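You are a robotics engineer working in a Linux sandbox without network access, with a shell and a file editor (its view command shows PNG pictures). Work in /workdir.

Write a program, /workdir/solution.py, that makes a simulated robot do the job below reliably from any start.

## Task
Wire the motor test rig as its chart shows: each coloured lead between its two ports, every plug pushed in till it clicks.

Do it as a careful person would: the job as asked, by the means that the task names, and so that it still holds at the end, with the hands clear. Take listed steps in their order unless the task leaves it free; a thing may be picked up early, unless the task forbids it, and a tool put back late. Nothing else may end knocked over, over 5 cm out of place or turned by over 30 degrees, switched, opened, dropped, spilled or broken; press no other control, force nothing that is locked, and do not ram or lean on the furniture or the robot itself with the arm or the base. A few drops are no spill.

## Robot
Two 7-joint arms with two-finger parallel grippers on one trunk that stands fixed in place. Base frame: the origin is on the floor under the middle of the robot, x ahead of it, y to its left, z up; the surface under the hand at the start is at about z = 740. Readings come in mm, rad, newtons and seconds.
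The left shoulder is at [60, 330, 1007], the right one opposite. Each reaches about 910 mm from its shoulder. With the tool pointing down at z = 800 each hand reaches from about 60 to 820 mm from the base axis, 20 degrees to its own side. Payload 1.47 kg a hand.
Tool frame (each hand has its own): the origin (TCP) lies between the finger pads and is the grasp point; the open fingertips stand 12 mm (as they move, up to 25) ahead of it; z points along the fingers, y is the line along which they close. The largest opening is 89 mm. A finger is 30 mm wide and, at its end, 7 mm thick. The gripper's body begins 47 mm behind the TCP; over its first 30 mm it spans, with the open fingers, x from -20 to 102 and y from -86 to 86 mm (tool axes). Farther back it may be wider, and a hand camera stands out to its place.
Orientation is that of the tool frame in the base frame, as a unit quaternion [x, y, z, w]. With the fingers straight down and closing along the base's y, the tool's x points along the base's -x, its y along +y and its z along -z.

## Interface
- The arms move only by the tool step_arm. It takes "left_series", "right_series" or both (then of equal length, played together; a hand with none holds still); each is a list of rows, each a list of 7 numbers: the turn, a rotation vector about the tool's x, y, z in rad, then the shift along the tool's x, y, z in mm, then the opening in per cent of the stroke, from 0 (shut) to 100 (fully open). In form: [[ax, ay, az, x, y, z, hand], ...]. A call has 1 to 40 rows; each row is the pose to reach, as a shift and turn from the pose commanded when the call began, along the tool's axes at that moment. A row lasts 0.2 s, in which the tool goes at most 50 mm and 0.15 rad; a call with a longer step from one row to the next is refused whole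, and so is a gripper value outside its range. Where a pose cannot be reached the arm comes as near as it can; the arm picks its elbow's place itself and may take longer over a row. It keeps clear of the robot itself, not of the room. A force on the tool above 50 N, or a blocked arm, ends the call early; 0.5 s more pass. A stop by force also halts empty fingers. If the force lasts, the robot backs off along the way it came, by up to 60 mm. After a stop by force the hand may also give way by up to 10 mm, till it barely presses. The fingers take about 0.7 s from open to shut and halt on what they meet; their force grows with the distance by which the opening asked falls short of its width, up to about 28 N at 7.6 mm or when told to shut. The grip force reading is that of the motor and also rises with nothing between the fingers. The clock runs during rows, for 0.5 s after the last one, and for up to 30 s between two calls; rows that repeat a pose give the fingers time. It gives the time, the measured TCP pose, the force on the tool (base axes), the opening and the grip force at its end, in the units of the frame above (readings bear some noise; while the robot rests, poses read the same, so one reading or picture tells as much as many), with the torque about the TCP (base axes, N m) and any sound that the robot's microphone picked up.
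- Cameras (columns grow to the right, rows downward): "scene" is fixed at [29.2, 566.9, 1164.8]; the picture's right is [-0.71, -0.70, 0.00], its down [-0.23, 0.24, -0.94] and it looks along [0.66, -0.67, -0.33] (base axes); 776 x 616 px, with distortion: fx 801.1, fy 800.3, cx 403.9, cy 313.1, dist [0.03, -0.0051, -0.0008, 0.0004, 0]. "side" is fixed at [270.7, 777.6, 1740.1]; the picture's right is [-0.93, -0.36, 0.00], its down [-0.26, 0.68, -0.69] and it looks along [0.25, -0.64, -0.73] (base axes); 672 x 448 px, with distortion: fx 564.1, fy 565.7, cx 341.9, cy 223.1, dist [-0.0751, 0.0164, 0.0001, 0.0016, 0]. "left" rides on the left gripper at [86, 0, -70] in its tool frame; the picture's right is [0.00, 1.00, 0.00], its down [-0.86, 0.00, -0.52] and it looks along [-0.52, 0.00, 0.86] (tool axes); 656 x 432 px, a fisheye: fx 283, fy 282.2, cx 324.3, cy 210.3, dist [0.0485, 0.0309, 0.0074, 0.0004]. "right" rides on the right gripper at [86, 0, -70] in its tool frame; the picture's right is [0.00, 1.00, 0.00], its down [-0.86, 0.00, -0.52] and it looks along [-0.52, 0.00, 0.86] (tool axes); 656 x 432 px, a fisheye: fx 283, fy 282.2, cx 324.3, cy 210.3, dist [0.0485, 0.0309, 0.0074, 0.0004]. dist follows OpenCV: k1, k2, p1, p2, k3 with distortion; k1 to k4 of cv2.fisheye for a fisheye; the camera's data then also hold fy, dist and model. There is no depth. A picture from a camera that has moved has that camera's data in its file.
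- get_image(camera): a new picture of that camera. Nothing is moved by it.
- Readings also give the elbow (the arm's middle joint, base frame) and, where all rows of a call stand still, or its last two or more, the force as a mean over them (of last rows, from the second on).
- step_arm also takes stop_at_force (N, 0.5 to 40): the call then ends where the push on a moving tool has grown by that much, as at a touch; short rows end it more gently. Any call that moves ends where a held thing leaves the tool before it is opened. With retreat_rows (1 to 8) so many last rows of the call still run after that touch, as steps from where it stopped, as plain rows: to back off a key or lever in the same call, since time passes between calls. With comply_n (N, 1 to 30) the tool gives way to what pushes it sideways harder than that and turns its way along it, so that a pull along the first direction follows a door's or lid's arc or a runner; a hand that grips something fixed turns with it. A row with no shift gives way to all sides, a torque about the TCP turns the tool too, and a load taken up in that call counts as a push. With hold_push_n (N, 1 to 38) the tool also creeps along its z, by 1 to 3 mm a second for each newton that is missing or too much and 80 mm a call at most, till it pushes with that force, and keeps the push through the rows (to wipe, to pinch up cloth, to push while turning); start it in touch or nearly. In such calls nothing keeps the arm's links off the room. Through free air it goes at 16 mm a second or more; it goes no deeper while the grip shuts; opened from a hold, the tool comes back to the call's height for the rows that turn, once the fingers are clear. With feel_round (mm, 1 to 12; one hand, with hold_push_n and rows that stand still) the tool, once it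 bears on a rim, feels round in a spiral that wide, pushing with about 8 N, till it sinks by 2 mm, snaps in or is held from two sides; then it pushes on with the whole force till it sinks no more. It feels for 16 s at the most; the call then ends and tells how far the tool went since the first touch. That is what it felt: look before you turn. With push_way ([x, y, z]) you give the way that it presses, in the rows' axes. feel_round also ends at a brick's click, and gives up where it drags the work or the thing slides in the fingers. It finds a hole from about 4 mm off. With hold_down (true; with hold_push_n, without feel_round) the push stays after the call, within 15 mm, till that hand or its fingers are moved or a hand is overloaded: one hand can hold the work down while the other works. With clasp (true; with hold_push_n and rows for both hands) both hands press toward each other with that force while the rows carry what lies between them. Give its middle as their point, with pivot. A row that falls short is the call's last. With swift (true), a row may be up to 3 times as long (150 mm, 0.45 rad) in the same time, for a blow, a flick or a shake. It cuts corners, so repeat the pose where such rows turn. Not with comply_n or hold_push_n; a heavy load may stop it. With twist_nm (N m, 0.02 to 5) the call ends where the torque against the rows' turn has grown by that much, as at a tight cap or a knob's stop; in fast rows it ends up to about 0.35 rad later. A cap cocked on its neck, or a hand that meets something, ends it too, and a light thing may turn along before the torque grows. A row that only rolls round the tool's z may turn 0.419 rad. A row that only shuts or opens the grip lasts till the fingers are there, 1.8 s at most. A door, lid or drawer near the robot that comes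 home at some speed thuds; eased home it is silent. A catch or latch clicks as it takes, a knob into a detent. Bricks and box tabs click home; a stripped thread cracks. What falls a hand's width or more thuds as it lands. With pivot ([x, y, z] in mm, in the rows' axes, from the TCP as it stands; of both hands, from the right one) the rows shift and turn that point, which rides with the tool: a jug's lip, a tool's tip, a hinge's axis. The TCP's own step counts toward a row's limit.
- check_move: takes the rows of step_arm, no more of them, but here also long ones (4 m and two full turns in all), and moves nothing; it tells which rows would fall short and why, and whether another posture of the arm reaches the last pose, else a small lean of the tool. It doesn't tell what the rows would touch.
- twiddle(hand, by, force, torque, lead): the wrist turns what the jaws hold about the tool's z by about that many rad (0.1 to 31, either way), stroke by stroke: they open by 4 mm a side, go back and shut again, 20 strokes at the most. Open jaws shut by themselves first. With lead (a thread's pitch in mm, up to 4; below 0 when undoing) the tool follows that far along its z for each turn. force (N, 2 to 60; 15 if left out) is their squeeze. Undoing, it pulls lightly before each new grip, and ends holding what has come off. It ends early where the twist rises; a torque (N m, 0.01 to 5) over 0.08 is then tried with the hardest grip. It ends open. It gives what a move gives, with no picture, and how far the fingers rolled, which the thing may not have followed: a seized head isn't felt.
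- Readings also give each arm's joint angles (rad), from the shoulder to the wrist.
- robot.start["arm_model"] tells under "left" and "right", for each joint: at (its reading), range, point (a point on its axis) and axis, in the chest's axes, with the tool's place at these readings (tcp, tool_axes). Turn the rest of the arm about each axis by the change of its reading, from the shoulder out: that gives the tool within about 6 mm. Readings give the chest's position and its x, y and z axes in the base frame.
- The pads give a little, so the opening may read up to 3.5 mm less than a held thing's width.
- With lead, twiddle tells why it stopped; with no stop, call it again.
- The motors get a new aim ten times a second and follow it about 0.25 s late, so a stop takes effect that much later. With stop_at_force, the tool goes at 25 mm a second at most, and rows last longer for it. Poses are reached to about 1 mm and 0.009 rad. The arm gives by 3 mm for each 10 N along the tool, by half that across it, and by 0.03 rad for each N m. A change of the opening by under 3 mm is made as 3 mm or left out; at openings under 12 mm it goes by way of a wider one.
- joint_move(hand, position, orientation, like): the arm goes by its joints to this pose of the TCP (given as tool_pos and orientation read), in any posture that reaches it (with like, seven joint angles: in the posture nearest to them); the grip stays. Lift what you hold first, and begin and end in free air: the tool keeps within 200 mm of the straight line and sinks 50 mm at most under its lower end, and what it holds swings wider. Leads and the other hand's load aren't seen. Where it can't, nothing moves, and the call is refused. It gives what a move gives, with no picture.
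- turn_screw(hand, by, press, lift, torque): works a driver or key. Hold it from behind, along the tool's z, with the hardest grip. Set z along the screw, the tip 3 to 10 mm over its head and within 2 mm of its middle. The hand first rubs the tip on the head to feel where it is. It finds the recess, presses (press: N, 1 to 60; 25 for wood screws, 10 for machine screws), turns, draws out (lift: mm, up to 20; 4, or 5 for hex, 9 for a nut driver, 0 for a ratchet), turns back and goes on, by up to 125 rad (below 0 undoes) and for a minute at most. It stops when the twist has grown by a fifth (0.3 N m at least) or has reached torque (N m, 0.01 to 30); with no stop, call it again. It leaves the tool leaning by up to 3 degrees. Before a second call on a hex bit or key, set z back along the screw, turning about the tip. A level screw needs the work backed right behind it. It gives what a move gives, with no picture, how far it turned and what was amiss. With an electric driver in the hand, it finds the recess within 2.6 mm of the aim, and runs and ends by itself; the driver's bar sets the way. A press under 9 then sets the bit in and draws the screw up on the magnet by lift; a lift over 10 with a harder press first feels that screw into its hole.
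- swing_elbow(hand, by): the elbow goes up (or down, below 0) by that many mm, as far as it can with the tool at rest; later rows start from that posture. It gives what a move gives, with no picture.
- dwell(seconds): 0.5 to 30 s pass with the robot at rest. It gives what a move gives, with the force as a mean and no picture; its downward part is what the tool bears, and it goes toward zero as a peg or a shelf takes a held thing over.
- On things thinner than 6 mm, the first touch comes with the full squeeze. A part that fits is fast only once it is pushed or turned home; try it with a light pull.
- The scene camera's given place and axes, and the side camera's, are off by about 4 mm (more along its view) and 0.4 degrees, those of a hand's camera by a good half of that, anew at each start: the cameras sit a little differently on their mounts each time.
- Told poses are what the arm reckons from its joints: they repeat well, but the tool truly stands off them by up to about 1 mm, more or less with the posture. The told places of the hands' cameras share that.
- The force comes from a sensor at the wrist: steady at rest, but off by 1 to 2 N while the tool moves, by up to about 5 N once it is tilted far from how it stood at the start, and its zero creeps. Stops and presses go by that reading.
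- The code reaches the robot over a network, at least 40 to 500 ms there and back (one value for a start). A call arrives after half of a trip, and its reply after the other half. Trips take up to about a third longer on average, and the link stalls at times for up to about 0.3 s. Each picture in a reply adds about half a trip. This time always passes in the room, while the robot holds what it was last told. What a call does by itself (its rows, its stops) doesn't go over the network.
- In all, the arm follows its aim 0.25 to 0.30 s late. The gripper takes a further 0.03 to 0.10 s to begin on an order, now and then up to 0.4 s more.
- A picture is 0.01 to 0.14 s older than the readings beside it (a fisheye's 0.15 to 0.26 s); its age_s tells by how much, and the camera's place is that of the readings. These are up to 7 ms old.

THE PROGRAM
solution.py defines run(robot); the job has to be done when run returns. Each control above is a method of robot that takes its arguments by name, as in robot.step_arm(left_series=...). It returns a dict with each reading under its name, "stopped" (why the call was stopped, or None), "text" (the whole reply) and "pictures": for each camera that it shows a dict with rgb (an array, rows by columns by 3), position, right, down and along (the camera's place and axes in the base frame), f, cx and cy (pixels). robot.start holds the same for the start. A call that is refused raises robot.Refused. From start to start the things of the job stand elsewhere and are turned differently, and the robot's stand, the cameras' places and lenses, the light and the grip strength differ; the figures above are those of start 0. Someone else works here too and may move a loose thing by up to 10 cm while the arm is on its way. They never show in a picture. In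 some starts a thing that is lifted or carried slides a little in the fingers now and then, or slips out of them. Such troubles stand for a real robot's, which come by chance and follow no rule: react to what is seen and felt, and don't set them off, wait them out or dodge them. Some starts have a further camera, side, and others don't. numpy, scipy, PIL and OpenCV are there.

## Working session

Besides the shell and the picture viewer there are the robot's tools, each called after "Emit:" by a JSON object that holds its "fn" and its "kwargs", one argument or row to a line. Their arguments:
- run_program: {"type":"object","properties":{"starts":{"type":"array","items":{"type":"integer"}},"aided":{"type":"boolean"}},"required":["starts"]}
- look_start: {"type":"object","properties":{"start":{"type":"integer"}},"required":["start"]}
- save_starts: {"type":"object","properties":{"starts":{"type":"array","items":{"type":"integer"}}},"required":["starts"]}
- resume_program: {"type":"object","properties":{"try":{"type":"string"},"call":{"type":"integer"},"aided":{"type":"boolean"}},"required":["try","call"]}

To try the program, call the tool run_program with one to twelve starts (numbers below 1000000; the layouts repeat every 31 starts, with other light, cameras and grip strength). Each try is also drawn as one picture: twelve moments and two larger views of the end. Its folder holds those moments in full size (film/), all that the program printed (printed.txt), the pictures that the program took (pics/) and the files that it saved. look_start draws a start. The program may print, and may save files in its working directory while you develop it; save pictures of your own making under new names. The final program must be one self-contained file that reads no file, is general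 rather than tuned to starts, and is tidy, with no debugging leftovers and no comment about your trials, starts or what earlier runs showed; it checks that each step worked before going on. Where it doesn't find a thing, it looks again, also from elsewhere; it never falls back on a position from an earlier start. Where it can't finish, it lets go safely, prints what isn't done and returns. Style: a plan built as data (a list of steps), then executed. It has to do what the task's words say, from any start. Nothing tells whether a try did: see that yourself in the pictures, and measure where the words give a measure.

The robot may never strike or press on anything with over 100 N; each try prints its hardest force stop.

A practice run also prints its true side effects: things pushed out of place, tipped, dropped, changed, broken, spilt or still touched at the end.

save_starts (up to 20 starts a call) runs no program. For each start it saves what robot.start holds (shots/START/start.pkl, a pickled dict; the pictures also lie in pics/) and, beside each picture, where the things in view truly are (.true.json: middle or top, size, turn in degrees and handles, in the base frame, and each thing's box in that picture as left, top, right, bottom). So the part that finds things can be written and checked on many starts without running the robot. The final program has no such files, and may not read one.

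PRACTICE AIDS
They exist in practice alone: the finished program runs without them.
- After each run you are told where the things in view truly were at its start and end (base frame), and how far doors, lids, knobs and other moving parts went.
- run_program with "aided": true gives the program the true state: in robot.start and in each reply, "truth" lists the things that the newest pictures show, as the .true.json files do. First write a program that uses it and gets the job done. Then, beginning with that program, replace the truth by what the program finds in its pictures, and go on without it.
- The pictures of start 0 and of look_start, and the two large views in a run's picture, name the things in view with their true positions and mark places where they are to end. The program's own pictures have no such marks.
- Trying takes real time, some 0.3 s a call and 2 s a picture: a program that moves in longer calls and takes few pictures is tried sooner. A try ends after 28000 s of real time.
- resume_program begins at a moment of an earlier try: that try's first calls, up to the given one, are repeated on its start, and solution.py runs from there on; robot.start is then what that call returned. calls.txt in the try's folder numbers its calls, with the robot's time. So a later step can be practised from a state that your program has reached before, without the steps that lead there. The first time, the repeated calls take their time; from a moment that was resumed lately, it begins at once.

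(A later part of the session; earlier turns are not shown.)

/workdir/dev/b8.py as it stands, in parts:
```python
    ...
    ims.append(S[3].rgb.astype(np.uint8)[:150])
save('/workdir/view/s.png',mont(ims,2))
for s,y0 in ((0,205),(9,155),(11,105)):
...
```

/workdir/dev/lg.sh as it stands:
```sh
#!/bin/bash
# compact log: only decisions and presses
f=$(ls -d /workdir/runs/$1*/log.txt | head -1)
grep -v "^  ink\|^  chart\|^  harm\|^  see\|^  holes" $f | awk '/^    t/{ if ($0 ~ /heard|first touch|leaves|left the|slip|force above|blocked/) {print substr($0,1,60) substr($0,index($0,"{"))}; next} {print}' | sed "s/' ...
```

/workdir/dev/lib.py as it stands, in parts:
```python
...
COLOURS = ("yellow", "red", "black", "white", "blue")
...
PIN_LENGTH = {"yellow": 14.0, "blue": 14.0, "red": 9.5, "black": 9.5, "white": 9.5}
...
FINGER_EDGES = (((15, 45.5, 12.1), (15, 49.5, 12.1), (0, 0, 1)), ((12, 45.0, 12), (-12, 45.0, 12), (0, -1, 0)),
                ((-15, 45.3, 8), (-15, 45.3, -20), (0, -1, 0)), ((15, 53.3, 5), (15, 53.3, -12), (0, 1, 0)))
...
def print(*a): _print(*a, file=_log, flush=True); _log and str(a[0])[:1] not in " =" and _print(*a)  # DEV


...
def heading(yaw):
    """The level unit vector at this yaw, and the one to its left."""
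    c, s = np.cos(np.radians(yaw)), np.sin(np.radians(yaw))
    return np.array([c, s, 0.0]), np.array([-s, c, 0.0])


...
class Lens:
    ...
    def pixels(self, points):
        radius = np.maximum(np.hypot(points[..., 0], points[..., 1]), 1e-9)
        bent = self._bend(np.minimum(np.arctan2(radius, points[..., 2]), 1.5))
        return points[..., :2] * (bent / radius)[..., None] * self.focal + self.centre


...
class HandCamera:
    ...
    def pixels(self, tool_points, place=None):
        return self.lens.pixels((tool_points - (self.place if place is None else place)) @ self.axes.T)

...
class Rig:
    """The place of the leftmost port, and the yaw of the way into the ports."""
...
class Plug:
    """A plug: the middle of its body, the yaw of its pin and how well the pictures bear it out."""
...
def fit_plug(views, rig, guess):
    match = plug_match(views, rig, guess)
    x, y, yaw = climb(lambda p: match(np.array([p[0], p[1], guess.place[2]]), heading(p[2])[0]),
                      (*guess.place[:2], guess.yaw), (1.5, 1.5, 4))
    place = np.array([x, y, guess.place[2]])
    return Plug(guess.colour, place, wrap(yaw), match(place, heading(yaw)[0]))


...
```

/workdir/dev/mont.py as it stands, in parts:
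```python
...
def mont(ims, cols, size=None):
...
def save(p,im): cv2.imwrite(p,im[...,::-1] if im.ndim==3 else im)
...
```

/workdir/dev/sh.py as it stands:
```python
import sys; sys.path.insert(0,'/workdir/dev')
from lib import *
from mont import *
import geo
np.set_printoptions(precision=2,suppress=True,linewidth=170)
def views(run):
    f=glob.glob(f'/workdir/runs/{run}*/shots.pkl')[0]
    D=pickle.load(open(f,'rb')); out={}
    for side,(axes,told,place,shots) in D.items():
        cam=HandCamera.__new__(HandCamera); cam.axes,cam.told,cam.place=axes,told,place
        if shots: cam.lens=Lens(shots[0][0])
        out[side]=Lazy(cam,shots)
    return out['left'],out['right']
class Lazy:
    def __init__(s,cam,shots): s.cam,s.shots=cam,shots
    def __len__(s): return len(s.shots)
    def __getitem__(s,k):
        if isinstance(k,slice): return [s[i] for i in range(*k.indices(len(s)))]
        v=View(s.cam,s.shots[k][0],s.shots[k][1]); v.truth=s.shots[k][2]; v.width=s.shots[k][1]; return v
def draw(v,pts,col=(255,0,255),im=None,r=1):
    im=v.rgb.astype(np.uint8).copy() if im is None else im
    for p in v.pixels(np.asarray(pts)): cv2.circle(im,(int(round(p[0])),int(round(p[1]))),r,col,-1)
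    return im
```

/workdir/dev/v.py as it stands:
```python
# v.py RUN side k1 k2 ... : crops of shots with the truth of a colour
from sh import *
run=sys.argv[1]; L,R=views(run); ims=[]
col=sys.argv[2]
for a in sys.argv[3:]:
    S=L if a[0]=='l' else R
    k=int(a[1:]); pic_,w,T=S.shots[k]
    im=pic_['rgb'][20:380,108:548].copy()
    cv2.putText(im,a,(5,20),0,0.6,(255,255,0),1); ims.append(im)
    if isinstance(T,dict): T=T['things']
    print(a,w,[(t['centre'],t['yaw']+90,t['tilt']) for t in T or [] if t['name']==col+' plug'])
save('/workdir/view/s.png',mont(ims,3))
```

```bash
cd /workdir; dev/lg.sh 009_start21 | sed -n '6,200p' | cut -c1-150
```

```text
== wire ['yellow']
  next yellow plug at (614, 134, 746), yaw 4 m0.71 r30 l5 port 0 
    t60 l [686.6 206.2 799.2] y-0 w12.5 F[-1.6 -0.1  0.2] q[{went: [8.0, 0.4, 0.2]}
  press 30.0 4.0 entered 13.3 [ 179.9    0.1 -172.8]
    t77 l [686.7 206.1 799.2] y-0 w12.5 F[-6.2 -1.3 -0.8] q[{went: [0.1, 0.0, -0.1]}
  press 38.0 2.0 entered 13.4 [ 179.7   -0.1 -173.3]
  port 0 yellow plug at (692, 205, 778), yaw -0 m0.71 gap 3.2 side -0.5
  port 0 yellow plug at (692, 206, 778), yaw -0 m0.72 gap 3.3 side -0.6
    t108 l [683.  206.2 799.4] y1 w12.5 F[-6.2  4.2  2.6] q[{went: [1.0, 0.4, -0.1]}
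  press 38.0 2.0 entered 9.7 [-179.6    1.2 -170.4]
  port 0 yellow plug at (692, 205, 778), yaw 1 m0.73 gap 2.4 side 0.1
  port 0 yellow plug at (693, 205, 778), yaw 1 m0.73 gap 2.3 side 0.2
    t137 l [686.3 206.5 799.9] y-1 w12.5 F[-0.8  1.6  0. ] q{went: [3.4, 0.7, 0.3], 'heard': 'snap'}
  press 38.0 2.0 entered 13.0 [ 179.3    0.4 -172.2]
  port 0 yellow plug at (695, 205, 778), yaw -0 m0.71 gap 0.1 side -0.5
  next yellow plug at (602, 73, 746), yaw 6 m0.71 r30 l13 port 1 
    t164 l [682.4 138.7 800.1] y-0 w12.0 F[-0.6  0.1 -0.4] q{went: [7.2, 0.5, 0.2]}
  press 30.0 4.0 entered 9.1 [ 179.9   -0.4 -171.7]
    t181 l [683.2 138.9 799.8] y-0 w12.0 F[-4.3 -0.7 -3.9] q{went: [0.7, -0.1, -0.1]}
  press 38.0 2.0 entered 9.9 [-179.9   -0.8 -172.4]
  port 1 yellow plug at (689, 138, 778), yaw 1 m0.75 gap 5.4 side -0.2
  port 1 yellow plug at (689, 138, 778), yaw 1 m0.76 gap 5.4 side -0.3
    t212 l [681.4 138.3 800. ] y0 w12.0 F[-9.6  7.3 -4.7] q[{went: [1.1, -0.1, 0.5]}
  press 38.0 2.0 entered 8.1 [-179.6   -0.3 -171.2]
  port 1 yellow plug at (690, 138, 778), yaw 1 m0.74 gap 4.5 side 0.1
  port 1 yellow plug at (690, 138, 778), yaw 1 m0.75 gap 4.6 side 0.0
    t244 l [681.6 139.5 800.5] y0 w12.5 F[-13.    3.1  -2. ]{went: [0.8, 0.6, 0.5]}
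  press 38.0 2.0 entered 8.3 [-180.     1.  -171.4]
  port 1 yellow plug at (690, 138, 778), yaw 1 m0.74 gap 4.5 side -0.3
  port 1 yellow plug at (690, 138, 778), yaw 1 m0.74 gap 4.4 side -0.3
    t275 l [681.4 140.8 799.3] y-1 w12.0 F[-7.2 -6.  -1.7] q{went: [0.3, 2.1, -0.1]}
  press 38.0 2.0 entered 8.1 [ 178.9    3.  -170.3]
  port 1 yellow plug at (691, 139, 778), yaw -1 m0.75 gap 4.2 side -0.9
  port 1 yellow plug at (691, 139, 778), yaw -1 m0.76 gap 4.2 side -0.9
    t307 l [681.8 139.  799.5] y1 w12.0 F[-8.7  6.7  2.2] q[{went: [0.4, 0.2, 0.0]}
  press 38.0 2.0 entered 8.5 [-179.5    1.  -170.5]
  port 1 yellow plug at (691, 138, 778), yaw 1 m0.75 gap 3.8 side 0.0
  port 1 yellow plug at (691, 138, 778), yaw 1 m0.75 gap 3.8 side -0.0
    t336 l [686.4 138.7 800.4] y-1 w12.0 F[-2.4  2.1  1.9] q{went: [5.0, 0.0, 0.5], 'heard': 'snap'}
  press 38.0 2.0 entered 13.1 [ 179.6   -1.1 -171.7]
  port 1 yellow plug at (695, 139, 778), yaw 0 m0.72 gap 0.3 side -0.7
== wire ['black']
  next black plug at (618, -105, 746), yaw 9 m0.55 r30 l27 port 3 
    t369 l [686.7  53.  799.7] y-0 w12.5 F[-1.3  0.3  0. ] q{went: [4.9, 0.0, 0.5]}
  press 30.0 4.0 entered 8.8 [-180.    -0.6 -172.1]
    t386 l [686.8  52.9 799.7] y-0 w12.5 F[-8.6  1.2  2.6] q{went: [0.1, -0.1, -0.1]}
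  press 38.0 2.0 entered 8.9 [ 179.9   -0.9 -172.4]
  port 3 black plug at (695, 52, 778), yaw 0 m0.60 gap -0.0 side -0.4
  port 3 black plug at (695, 52, 778), yaw 0 m0.59 gap -0.2 side -0.4
Trying again: the fingers met something at the speed controller MOTOR port
  port 3 black plug at (695, 52, 778), yaw -0 m0.61 gap 0.4 side -0.5
    t417 l [686.9  53.2 800.5] y0 w12.5 F[ 0.4  1.1 -0.3] q[{went: [1.5, 0.5, 0.5], 'heard': 'snap'}
  press 38.0 2.0 entered 9.0 [ 180.     0.6 -172.1]
  port 3 black plug at (696, 52, 778), yaw -1 m0.60 gap -0.9 side 0.0
  next black plug at (630, -156, 746), yaw -47 m0.80 r30 r5 port 6 
    t451 r [ 686.5 -110.6  799.8] y0 w12.0 F[-1.2  1.1 -0.1]{went: [8.2, -0.1, 0.4], 'heard': 'snap'}
  press 30.0 4.0 entered 9.5 [-179.8    0.2 -172. ]
  port 6 black plug at (696, -110, 778), yaw -0 m0.61 gap -2.1 side -0.2
== wire ['blue']
  next blue plug at (608, -204, 746), yaw 15 m0.72 r30 r9 port 7 
    t482 r [ 687.6 -154.7  799.6] y0 w12.5 F[-1.5 -0.4  0.6]{went: [10.1, 0.1, 0.3]}
  press 30.0 4.0 entered 15.3 [-179.9    0.2 -173.6]
    t499 r [ 687.6 -155.1  799.7] y0 w12.5 F[-9.8  1.4  5.3]{went: [-0.1, -0.4, 0.0]}
  press 38.0 2.0 entered 15.3 [-179.9   -0.6 -173.7]
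  port 7 blue plug at (692, -154, 778), yaw -0 m0.72 gap 1.6 side -0.4
  port 7 blue plug at (692, -154, 778), yaw 1 m0.73 gap 1.9 side -0.4
    t524 r [ 687.3 -155.   799.9] y-0 w12.5 F[-4.9 -1.8  2.7{went: [4.4, -0.6, 0.4], 'heard': 'snap'}
  press 38.0 2.0 entered 15.0 [-179.9   -0.9 -173.2]
  port 7 blue plug at (694, -154, 778), yaw 0 m0.70 gap -0.3 side -0.5
  next blue plug at (626, -257, 746), yaw -17 m0.69 r30 r15 port 8 
    t554 r [ 687.2 -211.4  799.4] y-0 w12.5 F[-0.9  0.6 -0.6{went: [11.1, -0.3, -0.6]}
  press 30.0 4.0 entered 15.2 [ 179.9    0.1 -173.2]
    t571 r [ 687.2 -211.2  799.5] y-0 w12.5 F[-7.5 -1.7  3.3{went: [0.0, 0.2, 0.0]}
  press 38.0 2.0 entered 15.2 [ 179.6    0.4 -173.5]
  port 8 blue plug at (692, -211, 778), yaw 0 m0.71 gap 1.5 side -0.7
  port 8 blue plug at (692, -210, 778), yaw -1 m0.70 gap 1.5 side -0.8
    t596 r [ 687.5 -211.5  800.5] y0 w12.5 F[-4.9 -0.8  2.9]{went: [4.9, 0.2, 0.4], 'heard': 'snap'}
  press 38.0 2.0 entered 15.5 [-179.9    0.6 -173.3]
  port 8 blue plug at (694, -211, 778), yaw -1 m0.68 gap -0.4 side -0.5
== wire ['white']
  next white plug at (611, -32, 746), yaw -61 m0.78 r30 r21 port 9 
    t631 r [ 685.8 -255.5  799.8] y-0 w12.0 F[-2.3  0.8  1.4{went: [8.6, -0.1, 0.3], 'heard': 'snap'}
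  press 30.0 4.0 entered 9.5 [ 179.9   -0.  -172.1]
  port 9 white plug at (694, -254, 778), yaw 0 m0.71 gap -0.4 side -0.8
  next white plug at (597, 85, 746), yaw 89 m0.72 r10 r25 port 5 
  tug at 72 open 18 move [110. -20.   0.] gap 31 to white plug at (618, -25, 746), yaw 89 m0.00
  next white plug at (616, -44, 746), yaw 45 m0.73 r30 r26 port 5 
    t700 r [681.9 -51.2 800.3] y-0 w12.5 F[-3.5  5.1 -6.8] q{went: [1.5, 0.1, -0.3]}
  press 30.0 4.0 entered 4.6 [ 179.8    1.  -169.9]
    t708 r [684.1 -51.5 803.4] y0 w12.5 F[-0.4  0.8  1.2] q[{went: [6.8, 3.5, 4.0]}
  press 38.0 7.0 entered 6.8 [ 180.     0.3 -173.2]
    t726 r [684.1 -51.8 803.5] y0 w12.5 F[-9.1 -1.   5. ] q[{went: [-0.1, -0.4, -0.1]}
  press 38.0 2.0 entered 6.8 [-179.9   -0.3 -173.9]
  port 5 white plug at (686, -56, 778), yaw 12 m0.62 gap 7.9 side 5.0
  port 5 white plug at (686, -56, 778), yaw 13 m0.61 gap 8.0 side 4.8
    t758 r [686.4 -51.5 801.5] y-0 w0.0 F[-8.9  3.7  2.5] q[{went: [0.2, -0.4, 0.3]}
  press 38.0 2.0 entered 9.1 [-180.    -0.5 -170.7]
  port 5 white plug at (679, -56, 778), yaw 17 m0.42 gap 15.1 side 5.2
  next white plug at (676, -58, 746), yaw 17 m0.73 r30 r33 port 5 
    t790 r [686.6 -51.4 800.8] y0 w12.5 F[-1.6  0.2  0.6] q[{went: [6.5, -0.2, 0.5], 'heard': 'snap'}
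  press 30.0 4.0 entered 9.3 [-179.9    0.2 -171.7]
  port 5 white plug at (693, -51, 778), yaw 0 m0.75 gap 1.7 side -0.6
== wire ['red']
  next red plug at (644, 224, 746), yaw -11 m0.74 r20 l34 port 4 
    t827 l [686.8  -6.8 799. ] y0 w12.5 F[ 0.4  0.3 -0.6] q[{went: [6.1, 0.1, 0.3]}
  press 30.0 4.0 entered 8.9 [-179.9    0.  -171.9]
    t844 l [687.   -7.1 798.6] y-0 w12.0 F[-4.2 -1.5 -3.5] q{went: [0.0, -0.2, -0.5]}
  press 38.0 2.0 entered 9.1 [ 180.    -1.  -172.3]
  port 4 red plug at (692, -8, 778), yaw 0 m0.75 gap 2.4 side -0.5
  port 4 red plug at (691, -7, 778), yaw 0 m0.75 gap 3.3 side -0.3
    t878 r [686.8  -7.5 800.2] y0 w12.5 F[-2.5  0.   1.7] q[{went: [5.2, -0.3, 0.1], 'heard': 'snap'}
  press 38.0 2.0 entered 9.3 [-179.8    0.6 -172.5]
  port 4 red plug at (695, -6, 778), yaw -0 m0.74 gap -0.5 side -0.8
  next red plug at (643, 258, 746), yaw 57 m0.73 r30 l38 port 2 
    t912 l [686.4  95.8 799.5] y-0 w12.5 F[-1.5  0.4  0.3] q{went: [6.8, 0.2, 0.2], 'heard': 'snap'}
  press 30.0 4.0 entered 8.5 [ 179.9   -0.5 -172.2]
  port 2 red plug at (695, 95, 778), yaw 1 m0.75 gap -0.2 side -0.5
== inspect []
  port 0 yellow plug at (695, 205, 778), yaw 1 m0.72 gap -0.0 side -0.1
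  port 1 yellow plug at (695, 138, 778), yaw 1 m0.71 gap 0.2 side -0.5
  port 2 red plug at (695, 95, 778), yaw 1 m0.74 gap -0.2 side -0.3
  port 3 black plug at (696, 52, 778), yaw 2 m0.57 gap -0.9 side -0.0
  port 4 red plug at (694, -7, 778), yaw 0 m0.71 gap 0.1 side -0.6
  port 5 white plug at (693, -51, 778), yaw 0 m0.73 gap 1.3 side -0.5
  port 6 black plug at (696, -110, 778), yaw -0 m0.50 gap -1.7 side -0.0
  port 7 blue plug at (694, -154, 778), yaw 0 m0.65 gap -0.3 side -0.6
  port 8 blue plug at (694, -211, 778), yaw 0 m0.70 gap -0.4 side -0.6
  port 9 white plug at (694, -255, 778), yaw -1 m0.77 gap -0.6 side -0.5
== withdraw []
All five leads are plugged in as the chart shows.
```

```bash
cd /workdir/dev; python v.py 009_start2 red l17 l18 l19 l20; cp ../view/s.png ../view/s1.png
```

```text
l17 12.5 [([650.0, 182.0, 746.0], 10.0, 90), ([610.0, 125.0, 746.0], 16.0, 90)]
l18 12.5 [([651.0, 183.0, 746.0], 29.0, 90), ([655.0, -61.0, 817.0], 0.0, 90)]
l19 88.8 [([653.0, 181.0, 746.0], 33.0, 90), ([691.0, -58.0, 778.0], 0.0, 90)]
l20 88.8 [([653.0, 181.0, 746.0], 33.0, 90), ([691.0, -58.0, 778.0], 0.0, 90)]
```

View /workdir/view/s1.png

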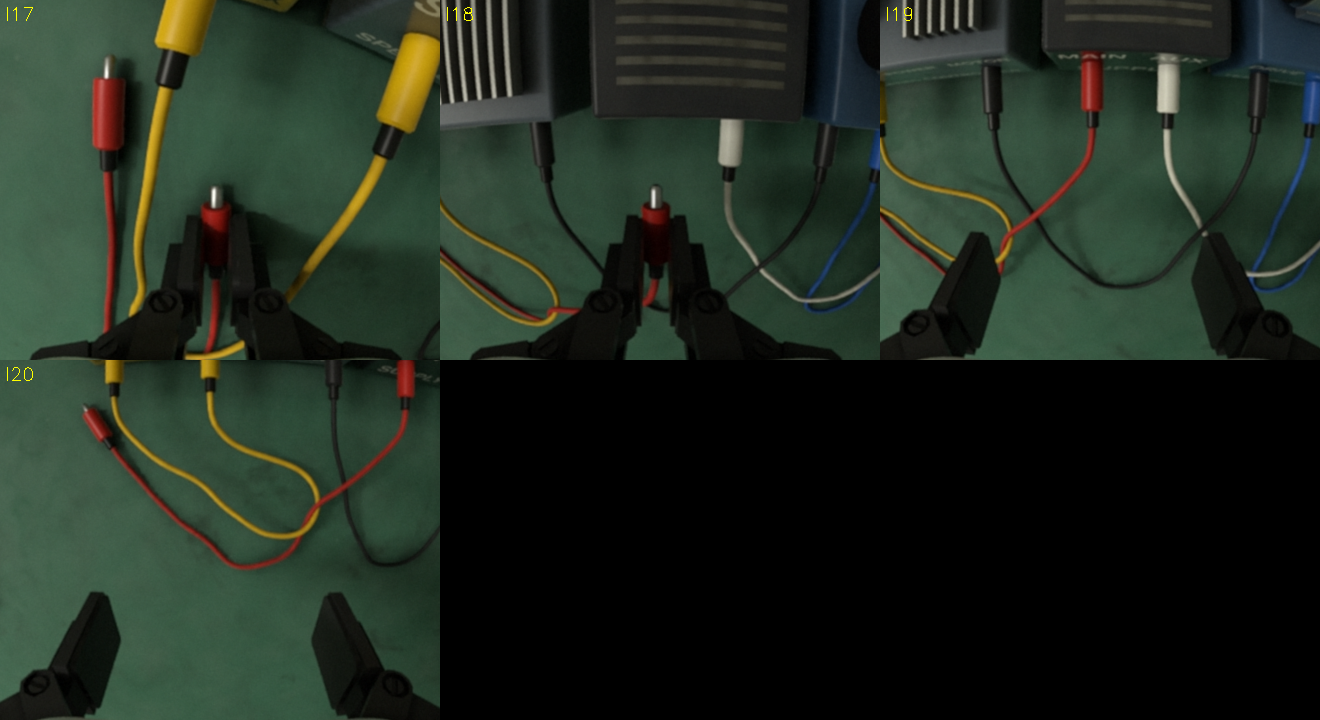

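```bash
cd /workdir/dev; sed -i "s|f=glob.glob(f'/workdir/runs/{run}\*/shots.pkl')\[0\]|f=f'/workdir/runs/{run}/shots.pkl'|" sh.py; sed -i 's|\$1\*/log.txt|$1/log.txt|' lg.sh; python v.py 009_start2 red l17 l18 l19 l20; cp ../view/s.png ../view/s1.png
```

```text
l17 88.8 [([635.0, 248.0, 746.0], -1.0, 90), ([633.0, 192.0, 746.0], -1.0, 90)]
l18 88.8 [([609.0, 243.0, 746.0], 8.0, 90), ([592.0, 196.0, 746.0], 5.0, 90)]
l19 88.8 [([609.0, 243.0, 746.0], 8.0, 90), ([592.0, 196.0, 746.0], 5.0, 90)]
l20 88.8 [([609.0, 243.0, 746.0], 8.0, 90), ([592.0, 196.0, 746.0], 5.0, 90)]
```

View /workdir/view/s1.png

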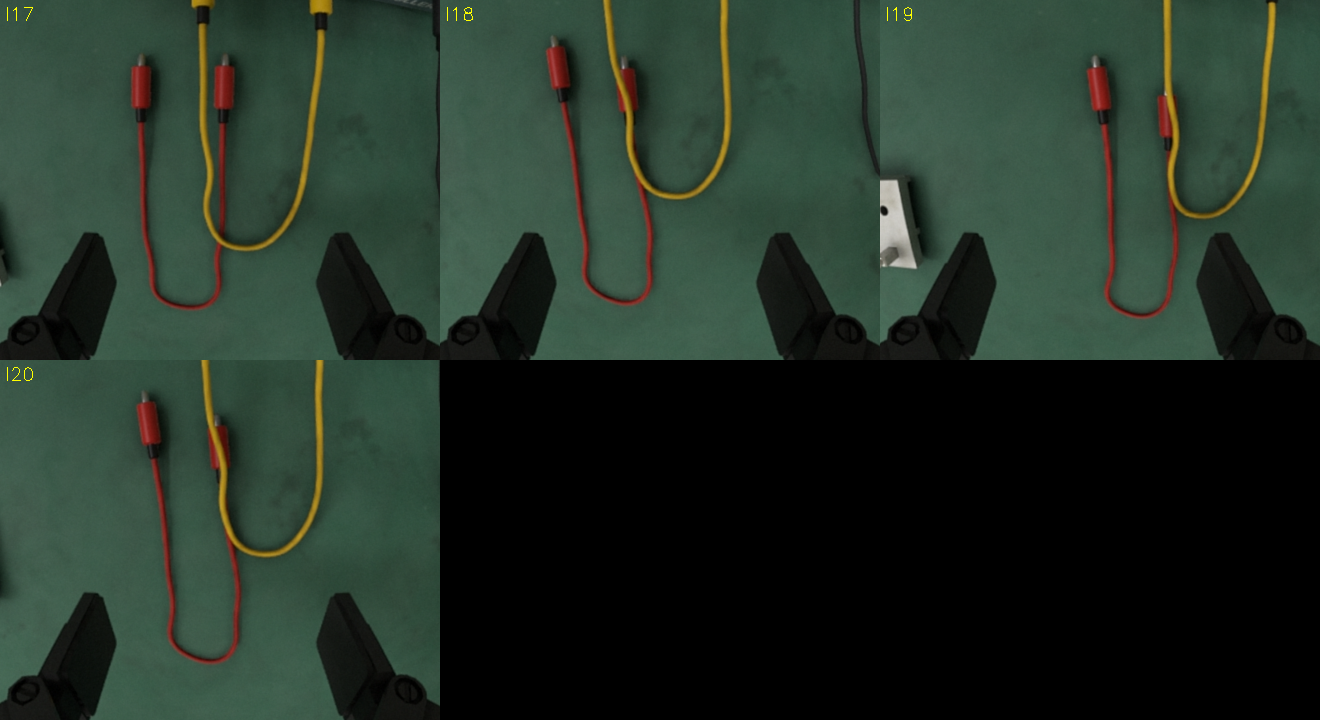

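```bash
cd /workdir; awk '$2>150 && $2<166' runs/009_start21/calls.txt; echo; awk '$2>678 && $2<710' runs/009_start21/calls.txt; echo; awk '$2>325 && $2<350' runs/009_start19/calls.txt; echo;  awk '$2>510 && $2<533' runs/009_start19/calls.txt; cp solution.py dev/keep_solution.py
cat > solution.py <<'E'
import numpy as np
from scipy.spatial.transform import Rotation
def run(robot):
    s=robot.start
    side='left' if s['left_grip_width']<20 else 'right'
    def show(tag,r): print(tag,'t%.1f'%r['t'],r[side+'_tool_pos'],Rotation.from_quat(r[side+'_orientation']).as_euler('ZXY',degrees=True).round(1),r[side+'_contact_force'],r[side+'_ft_torque'],r[side+'_grip_width'],(r['stopped'] or '')[:80],r.get('heard'))
    show('start',s)
    way=Rotation.from_quat(s[side+'_orientation']).inv().apply([1,0,0]).tolist()
    for f,n in ((4,6),(10,5),(20,5),(30,5),(38,5)):
        r=robot.step_arm(**{side+'_series':[[0,0,0,0,0,0,0]]*n},hold_push_n=f,push_way=way)
        show('push %d'%f,r)
    print(r['text'][:1500])
E
```

```text
73 150.1 s step_arm
74 152.6 s step_arm
75 153.8 s step_arm
76 154.3 s get_image
77 156.4 s step_arm
78 158.1 s step_arm
79 158.5 s get_image
80 160.5 s step_arm
81 163.7 s step_arm

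312 679.7 s step_arm
313 680.1 s get_image
314 682.1 s step_arm
315 699.7 s step_arm
316 701.8 s step_arm
317 708.5 s step_arm

158 327.0 s step_arm
159 327.7 s get_image
160 330.2 s step_arm
161 348.2 s step_arm

225 510.6 s get_image
226 513.0 s step_arm
227 531.0 s step_arm
```

Emit:
{"fn": "resume_program", "kwargs": {
  "try": "009_start21",
  "call": 80,
  "aided": true
}}

```text
start 21: the program ran to its end; ended at 169 s after 5 calls; force stops 0; side effects: rig yellow lead b is still touched; picture: runs/010_start21/film.png
truly, at the start (base frame, mm): yellow lead middle [496.0, 110.0, 744.0]; yellow plug middle [611.0, 134.0, 746.0], turned -86.0 degrees; yellow plug middle [595.0, 81.0, 747.0], turned -85.0 degrees; red lead middle [540.0, 271.0, 743.0]; red plug middle [649.0, 279.0, 746.0], turned -101.0 degrees; red plug middle [639.0, 224.0, 746.0], turned -101.0 degrees; black lead middle [513.0, -151.0, 743.0]; black plug middle [613.0, -105.0, 746.0], turned -80.0 degrees; black plug middle [623.0, -160.0, 746.0], turned -80.0 degrees; blue lead middle [511.0, -261.0, 743.0]; blue plug middle [608.0, -204.0, 746.0], turned -74.0 degrees; blue plug middle [623.0, -258.0, 746.0], turned -74.0 degrees; white lead middle [529.0, 34.0, 744.0]; white plug middle [633.0, 3.0, 746.0], turned -118.0 degrees; white plug middle [610.0, -40.0, 746.0], turned -123.0 degrees; saddle middle [512.0, 415.0, 769.0], turned -90.0 degrees
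truly, at the end (base frame, mm): yellow lead middle [586.0, 174.0, 760.0]; yellow plug middle [693.0, 205.0, 778.0], turned -90.0 degrees; yellow plug middle [691.0, 138.0, 779.0], turned -90.0 degrees; red lead middle [540.0, 271.0, 743.0]; red plug middle [649.0, 279.0, 746.0], turned -101.0 degrees; red plug middle [639.0, 224.0, 746.0], turned -101.0 degrees; black lead middle [513.0, -151.0, 743.0]; black plug middle [613.0, -105.0, 746.0], turned -80.0 degrees; black plug middle [623.0, -160.0, 746.0], turned -80.0 degrees; blue lead middle [511.0, -261.0, 743.0]; blue plug middle [608.0, -204.0, 746.0], turned -74.0 degrees; blue plug middle [623.0, -258.0, 746.0], turned -74.0 degrees; white lead middle [576.0, 80.0, 746.0]; white plug middle [640.0, 5.0, 746.0], turned -154.0 degrees; white plug middle [608.0, -33.0, 746.0], turned -151.0 degrees; saddle middle [512.0, 415.0, 769.0], turned -90.0 degrees
start t160.5 [667.8, 137.3, 799.3] [ 1.799e+02 -1.000e-01 -1.700e+02] [0.5, 0.3, -0.3] [-0.06, 0.05, -0.02] 12.0  None
push 4 t162.3 [674.8, 137.8, 799.6] [-180.    -0.2 -170.2] [-6.1, 2.3, 2.3] [0.0, 0.1, 0.04] 12.0  None
push 10 t164.0 [680.7, 138.9, 799.8] [-180.    -0.2 -170.2] [-5.3, 2.5, 1.8] [-0.01, 0.08, 0.03] 12.0  None
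push 20 t165.7 [683.0, 138.7, 799.4] [-179.8   -0.4 -170.9] [-20.0, 5.4, 7.2] [0.04, 0.19, 0.13] 12.0  None
push 30 t167.3 [686.5, 138.6, 799.0] [-179.8   -0.6 -171.5] [-30.6, 7.2, 11.9] [0.07, 0.3, 0.15] 12.0  None
push 38 t169.0 [686.6, 138.6, 799.1] [-180.    -0.7 -171.9] [-35.9, 7.8, 13.7] [0.14, 0.44, 0.18] 12.0  None
t: 169.0
left_tool_pos: [686.6, 138.6, 799.1]
left_orientation: [0.997, 0.0, 0.071, -0.006]
left_contact_force: [-35.9, 7.8, 13.7]
left_mean force: [-37.2, 8.54, 14.29]
left_ft_torque: [0.14, 0.44, 0.18]
left_grip_width: 12.0
left_grasp_force: 27.5
left_joint angles: [0.278, 0.731, 0.04, 1.525, -0.117, 0.757, 0.387]
left_elbow: [285.1, 264.0, 1189.8]
right_tool_pos: [499.4, -296.4, 950.4]
right_orientation: [0.996, -0.002, 0.089, 0.001]
right_contact_force: [-0.3, 0.3, 0.3]
right_mean force: [-0.35, 0.27, 0.29]
right_ft_torque: [-0.04, -0.03, -0.01]
right_grip_width: 88.8
right_grasp_force: 0.0
right_joint angles: [0.072, -0.192, 0.01, 2.349, -0.019, 0.808, 0.098]
right_elbow: [56.0, -330.0, 1305.0]
left joints allow a turn about the tool's z of: [3.84, -3.142]
chest position: [-0.8, 0.0, 1007.1]
chest axes: [[1.0, 0.0, 0.0012], [0.0, 1.0, -0.0001], [-0.0012, 0.0001, 1.0]]
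```

Emit:
{"fn": "resume_program", "kwargs": {
  "try": "009_start19",
  "call": 160,
  "aided": true
}}

```text
start 19: the program ran to its end; ended at 341 s after 5 calls; force stops 0; side effects: rig black lead b is still touched; picture: runs/011_start19/film.png
truly, at the start (base frame, mm): yellow lead middle [500.0, 79.0, 743.0]; yellow plug middle [611.0, 89.0, 746.0], turned -99.0 degrees; yellow plug middle [602.0, 34.0, 746.0], turned -99.0 degrees; red lead middle [552.0, 217.0, 743.0]; red plug middle [645.0, 275.0, 746.0], turned -73.0 degrees; red plug middle [662.0, 221.0, 746.0], turned -73.0 degrees; black lead middle [503.0, -113.0, 743.0]; black plug middle [610.0, -92.0, 746.0], turned -93.0 degrees; black plug middle [606.0, -147.0, 746.0], turned -87.0 degrees; blue lead middle [424.0, -183.0, 744.0]; blue plug middle [511.0, -104.0, 746.0], turned -63.0 degrees; blue plug middle [541.0, -195.0, 746.0], turned -79.0 degrees; white lead middle [538.0, -30.0, 743.0]; white plug middle [644.0, -2.0, 746.0], turned -90.0 degrees; white plug middle [644.0, -58.0, 746.0], turned -90.0 degrees
truly, at the end (base frame, mm): yellow lead middle [585.0, 172.0, 762.0]; yellow plug middle [691.0, 205.0, 778.0], turned -90.0 degrees; yellow plug middle [692.0, 138.0, 778.0], turned -90.0 degrees; red lead middle [552.0, 217.0, 743.0]; red plug middle [645.0, 275.0, 746.0], turned -73.0 degrees; red plug middle [662.0, 221.0, 746.0], turned -73.0 degrees; black lead middle [592.0, -29.0, 760.0]; black plug middle [689.0, 52.0, 778.0], turned -90.0 degrees; black plug middle [691.0, -111.0, 778.0], turned -90.0 degrees; blue lead middle [587.0, -187.0, 760.0]; blue plug middle [693.0, -155.0, 778.0], turned -90.0 degrees; blue plug middle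 [693.0, -212.0, 778.0], turned -90.0 degrees; white lead middle [538.0, -30.0, 743.0]; white plug middle [644.0, -2.0, 746.0], turned -90.0 degrees; white plug middle [644.0, -58.0, 746.0], turned -90.0 degrees; saddle middle [512.0, 415.0, 769.0], turned -90.0 degrees
start t330.2 [669.1, -111.3, 799.5] [-1.800e+02 -1.000e-01 -1.697e+02] [0.1, 0.0, -0.5] [-0.01, 0.0, -0.01] 12.4  None
push 4 t332.4 [677.5, -110.7, 799.9] [ 180.     0.  -169.9] [-4.3, -0.6, 1.6] [0.0, 0.07, -0.02] 12.4  None
push 10 t334.4 [679.6, -110.6, 799.8] [-180.     0.  -170.2] [-9.7, -1.6, 3.8] [-0.01, 0.12, -0.05] 12.4  None
push 20 t336.4 [683.9, -110.6, 798.8] [ 180.     0.2 -170.7] [-15.8, -3.2, 4.8] [-0.08, 0.26, -0.09] 12.4  None
push 30 t338.4 [686.3, -110.6, 799.1] [ 180.     0.3 -171.5] [-29.4, -6.4, 10.1] [-0.04, 0.43, -0.13] 12.4  snap
push 38 t340.4 [686.5, -110.6, 799.3] [ 180.     0.3 -172. ] [-37.3, -8.0, 13.3] [-0.06, 0.54, -0.16] 12.4  None
t: 340.4
left_tool_pos: [499.3, 329.9, 950.5]
left_orientation: [0.996, 0.001, 0.089, -0.001]
left_contact_force: [0.6, 0.2, 0.2]
left_mean force: [0.56, 0.24, 0.02]
left_ft_torque: [-0.03, 0.1, 0.02]
left_grip_width: 88.8
left_grasp_force: 0.1
left_joint angles: [0.019, -0.197, -0.017, 2.354, -0.009, 0.808, 0.009]
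left_elbow: [54.0, 330.9, 1305.2]
right_tool_pos: [686.5, -110.6, 799.3]
right_orientation: [0.998, 0.0, 0.07, 0.003]
right_contact_force: [-37.3, -8.0, 13.3]
right_mean force: [-36.4, -7.81, 12.86]
right_ft_torque: [-0.06, 0.54, -0.16]
right_grip_width: 12.4
right_grasp_force: 27.9
right_joint angles: [0.223, 0.768, 0.166, 1.471, -0.234, 0.792, 0.49]
right_elbow: [293.0, -267.8, 1182.1]
right joints allow a turn about the tool's z of: [3.142, -3.84]
chest position: [-1.3, -0.0, 1007.0]
chest axes: [[1.0, 0.0, 0.0012], [0.0, 1.0, 0.0001], [-0.0012, -0.0001, 1.0]]
```

Emit:
{"fn": "resume_program", "kwargs": {
  "try": "009_start21",
  "call": 314,
  "aided": true
}}

```text
start 21: the program ran to its end; ended at 718 s after 5 calls; force stops 0; side effects: none; picture: runs/012_start21/film.png
truly, at the start (base frame, mm): yellow lead middle [496.0, 110.0, 744.0]; yellow plug middle [611.0, 134.0, 746.0], turned -86.0 degrees; yellow plug middle [595.0, 81.0, 747.0], turned -85.0 degrees; red lead middle [540.0, 271.0, 743.0]; red plug middle [649.0, 279.0, 746.0], turned -101.0 degrees; red plug middle [639.0, 224.0, 746.0], turned -101.0 degrees; black lead middle [513.0, -151.0, 743.0]; black plug middle [613.0, -105.0, 746.0], turned -80.0 degrees; black plug middle [623.0, -160.0, 746.0], turned -80.0 degrees; blue lead middle [511.0, -261.0, 743.0]; blue plug middle [608.0, -204.0, 746.0], turned -74.0 degrees; blue plug middle [623.0, -258.0, 746.0], turned -74.0 degrees; white lead middle [529.0, 34.0, 744.0]; white plug middle [633.0, 3.0, 746.0], turned -118.0 degrees; white plug middle [610.0, -40.0, 746.0], turned -123.0 degrees; saddle middle [512.0, 415.0, 769.0], turned -90.0 degrees
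truly, at the end (base frame, mm): yellow lead middle [588.0, 164.0, 759.0]; yellow plug middle [693.0, 205.0, 778.0], turned -90.0 degrees; yellow plug middle [693.0, 138.0, 778.0], turned -89.0 degrees; red lead middle [540.0, 271.0, 743.0]; red plug middle [649.0, 279.0, 746.0], turned -101.0 degrees; red plug middle [639.0, 224.0, 746.0], turned -101.0 degrees; black lead middle [591.0, -34.0, 759.0]; black plug middle [689.0, 52.0, 778.0], turned -89.0 degrees; black plug middle [685.0, -112.0, 778.0], turned -87.0 degrees; blue lead middle [587.0, -181.0, 759.0]; blue plug middle [693.0, -155.0, 778.0], turned -90.0 degrees; blue plug middle [693.0, -212.0, 778.0], turned -90.0 degrees; white lead middle [576.0, -134.0, 757.0]; white plug middle [584.0, 44.0, 746.0], turned -14.0 degrees; white plug middle [686.0, -254.0, 778.0], turned -94.0 degrees; saddle middle [512.0, 415.0, 769.0], turned -90.0 degrees
start t709.5 [670.9, -50.9, 801.4] [ 1.798e+02 -1.000e-01 -1.701e+02] [-0.1, 1.3, 0.2] [-0.2, -0.01, -0.03] 0.0  None
push 4 t711.3 [680.7, -51.1, 801.4] [ 1.798e+02 -1.000e-01 -1.701e+02] [-0.2, 1.3, 0.1] [-0.18, -0.01, -0.03] 0.0  None
push 10 t713.0 [686.4, -51.1, 801.2] [ 1.796e+02  1.000e-01 -1.706e+02] [-9.6, -1.3, 3.3] [-0.22, 0.12, -0.05] 0.0  None
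push 20 t714.7 [686.7, -51.1, 801.4] [ 179.6    0.2 -171.3] [-20.6, -4.5, 7.9] [-0.26, 0.28, -0.08] 0.0  None
push 30 t716.3 [686.9, -51.1, 801.6] [ 179.7    0.3 -171.7] [-30.6, -6.4, 11.6] [-0.29, 0.44, -0.12] 0.0  None
push 38 t718.0 [687.0, -51.1, 801.7] [ 179.7    0.4 -172.2] [-36.1, -8.0, 13.6] [-0.31, 0.53, -0.14] 0.0  None
t: 718.0
left_tool_pos: [499.0, 329.9, 950.6]
left_orientation: [0.996, 0.0, 0.089, 0.0]
left_contact_force: [0.7, 0.3, -0.3]
left_mean force: [0.67, 0.29, -0.31]
left_ft_torque: [-0.06, 0.1, -0.03]
left_grip_width: 88.8
left_grasp_force: 0.1
left_joint angles: [0.003, -0.199, -0.003, 2.356, -0.002, 0.808, 0.002]
left_elbow: [53.2, 330.0, 1304.9]
right_tool_pos: [687.0, -51.1, 801.7]
right_orientation: [0.998, -0.002, 0.068, 0.004]
right_contact_force: [-36.1, -8.0, 13.6]
right_mean force: [-36.93, -8.07, 13.93]
right_ft_torque: [-0.31, 0.53, -0.14]
right_grip_width: 0.0
right_grasp_force: 20.6
right_joint angles: [0.557, 0.853, -0.176, 1.312, 0.087, 0.866, 0.4]
right_elbow: [281.0, -203.1, 1161.0]
right joints allow a turn about the tool's z of: [2.967, -3.84]
chest position: [-0.8, -0.2, 1007.0]
chest axes: [[1.0, 0.0, 0.0011], [0.0, 1.0, 0.0002], [-0.0011, -0.0002, 1.0]]
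```

```bash
cd /workdir; cp dev/keep_solution.py solution.py; cd dev; cat > b5.py <<'E'
from sh import *
from multiprocessing import Pool
def truths(v,c):
    T=v.truth['things'] if isinstance(v.truth,dict) else v.truth
    return [t for t in T if t['name']==c+' plug']
def one(a):
    run,y0,i=a
    rig=Rig(np.array([705,y0,778.]),0.)
    S=views(run)[i]
    obs=[];held=[]
    for k in range(3,min(len(S),40)):
        if S.shots[k][1]<80:
            v=S[k]; T=v.truth['things'] if isinstance(v.truth,dict) else v.truth
            t=min([t for t in T if t['name'].endswith('plug')],key=lambda t:np.linalg.norm(t['centre']-v.tool_pos))
            P=np.array(t['centre'],float)-heading(t['yaw']+90)[0]*(PIN_LENGTH[t['name'].split()[0]]-10)/2
            held.append([(P-v.tool_pos)@heading(t['yaw']+90)[0],(P-v.tool_pos)@heading(t['yaw']+90)[1],(P-v.tool_pos)[2]])
            continue
        if len(obs)>40: continue
        v=S[k]
        for c in COLOURS:
            if c=='black': continue
            for t in truths(v,c):
                P=np.array(t['centre'],float)
                if abs(t['tilt']-90)>1 or np.linalg.norm((P-v.origin)[:2])>170: continue
                yaw=t['yaw']+90
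                P=P-heading(yaw)[0]*(PIN_LENGTH[c]-10)/2
                p=fit_plug([v],rig,Plug(c,P,yaw))
                if p.match>0.6: obs.append((v.tool_axes.T@(P-v.tool_pos),v.pixels(p.place),np.linalg.norm(P-v.origin)))
    cam=S.cam
    X=np.array([o[0] for o in obs]); U=np.array([o[1] for o in obs]); D=np.array([o[2] for o in obs])[:,None]
    def res(x): return ((cam.lens.pixels(Rotation.from_rotvec(np.radians(x[3:])).apply(X-cam.told-x[:3])@cam.axes.T)-U)*D/283).ravel()
    r=optimize.least_squares(lambda x:np.r_[res(x),x[3:]*0.5],np.zeros(6))
    x0=np.r_[cam.place-cam.told,0,0,0]
    return ' '.join(map(str,(run,'lr'[i],len(obs),'fingers',cam.place-cam.told,'bias',res(x0).reshape(-1,2).mean(0),'| fit',r.x,'told bias',res(np.zeros(6)).reshape(-1,2).mean(0),'held',np.median(held,0))))
if __name__=='__main__':
    import sys
    sh_={9:50,22:50,27:50,30:50,11:100,16:100}
    A=[(r,204.7-sh_.get(int(r.split('start')[1])%31,0),i) for r in sys.argv[1:] for i in (0,1)]
    for l in Pool(4).map(one,A): print(l)
E
nproc; python b5.py 009_start{2,9,14,17,19,21,25,27}
```

```text
2
009_start2 l 41 fingers [-1.94 -0.95  2.02] bias [2.88 1.19] | fit [-3.18 -0.14  1.94  0.51 -0.02  0.28] told bias [1.99 2.62] held [  6.91  -2.26 -21.63]
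009_start2 r 42 fingers [-2.83 -1.19  0.83] bias [2.95 0.31] | fit [-1.56  1.08  1.54  0.24  0.51 -0.12] told bias [1.57 2.94] held [ 10.74  -1.5  -21.33]
009_start9 l 44 fingers [ 0.66 -1.16  2.1 ] bias [1.06 1.45] | fit [-0.84 -0.49  2.16  0.03  0.06  0.4 ] told bias [-0.35  0.14] held [  5.24  -0.87 -21.98]
009_start9 r 41 fingers [ 0.59 -0.74 -0.4 ] bias [ 1.9 -0.1] | fit [ 0.74  1.14 -1.34  0.04 -0.04 -0.07] told bias [ 1.13 -0.61] held [  8.31  -1.02 -20.74]
009_start14 l 41 fingers [-0.09  2.16  0.54] bias [ 0.37 -0.96] | fit [ 2.44  1.76  0.54  0.22  0.38 -0.15] told bias [ 2.36 -1.05] held [ 11.27   0.81 -20.54]
009_start14 r 41 fingers [1.74 1.94 3.04] bias [-1.28  1.07] | fit [0.95 0.22 3.36 0.02 0.16 0.38] told bias [ 0.4  -1.52] held [  6.6    1.75 -21.35]
009_start17 l 41 fingers [ 1.88 -1.78  0.09] bias [2.29 3.5 ] | fit [ 0.12  0.69 -1.35 -0.09  0.4   0.23] told bias [0.58 1.57] held [  4.14  -2.64 -20.87]
009_start17 r 37 fingers [ 1.43  0.67 -0.22] bias [3.46 1.7 ] | fit [ 0.5   3.15 -0.6   0.31  0.18 -0.02] told bias [4.17 0.3 ] held [  5.75  -2.3  -21.1 ]
009_start19 l 42 fingers [0.16 0.96 5.61] bias [-0.7  4.2] | fit [-4.03  0.26  4.37  0.02 -0.09 -0.03] told bias [-0.41  2.49] held [  0.89   1.52 -21.62]
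009_start19 r 28 fingers [-4.74 -0.09  5.  ] bias [0.45 2.53] | fit [-7.27  1.59  3.82 -0.32 -0.14 -0.19] told bias [-0.76  5.84] held [  3.62   0.05 -21.46]
009_start21 l 43 fingers [1.69 0.33 5.46] bias [0.24 4.38] | fit [-1.47  0.63  5.28 -0.05  0.36  0.01] told bias [0.92 0.83] held [  0.51   0.8  -21.22]
009_start21 r 41 fingers [ 2.17  0.14 -3.78] bias [1.24 2.66] | fit [-1.58  0.55 -4.34  0.17 -0.31  0.39] told bias [2.33 1.7 ] held [  3.52  -0.48 -21.59]
009_start25 l 41 fingers [-3.09 -3.21  3.8 ] bias [ 1.85 -2.63] | fit [ 0.08 -1.57  2.89 -0.05  0.11 -0.02] told bias [-2.3  -0.47] held [ 13.34  -0.58 -20.64]
009_start25 r 34 fingers [-2.84  0.71 -2.27] bias [ 1.43 -0.88] | fit [-1.09  2.16 -2.38  0.    0.24 -0.11] told bias [2.28 2.6 ] held [ 10.28  -0.34 -20.98]
009_start27 l 42 fingers [ 0.6   1.39 -2.73] bias [-1.98 -1.16] | fit [ 2.89 -0.27 -2.73 -0.11  0.33 -0.09] told bias [-0.18 -0.97] held [ 11.4    2.33 -21.11]
009_start27 r 35 fingers [-0.04 -0.69  0.21] bias [-1.17  0.72] | fit [ 0.77 -1.68 -0.02 -0.06  0.45 -0.09] told bias [-1.9   0.68] held [  8.26   2.04 -21.1 ]
```

```bash
cd /workdir/dev; cat > b9.py <<'E'
from sh import *
ims=[]
for run in ('009_start19','009_start21','009_start25','009_start14'):
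    S=views(run)[0]
    ks=[k for k in range(len(S)) if S.shots[k][1]<20][:1]
    for k in ks:
        v=S[k]; im=(255*(v.rgb/255)**0.6).astype(np.uint8)[170:330,264:384]
        im=cv2.resize(im,None,fx=3,fy=3,interpolation=cv2.INTER_CUBIC); cv2.putText(im,run[4:],(5,20),0,0.6,(255,255,0),1); ims.append(im)
for run in ('009_start19','009_start21','009_start25','009_start14'):
    S=views(run)[0]
    im=np.mean([S.shots[k][0]['rgb'] for k in range(5)],0); im=(255*(im/255)**0.5).astype(np.uint8)
    im=cv2.resize(im[230:390,130:250],None,fx=3,fy=3,interpolation=cv2.INTER_CUBIC)
    for (f,l,n),sd in itertools.product(FINGER_EDGES,(1,-1)):
        for p in S.cam.pixels(np.linspace(f,l,6)*(1,sd,1)): cv2.circle(im,(int((p[0]-130+.5)*3),int((p[1]-230+.5)*3)),1,(255,0,0),-1)
    ims.append(im)
save('/workdir/view/s.png',mont(ims,4))
E
python b9.py
```

```text
(no output)
```

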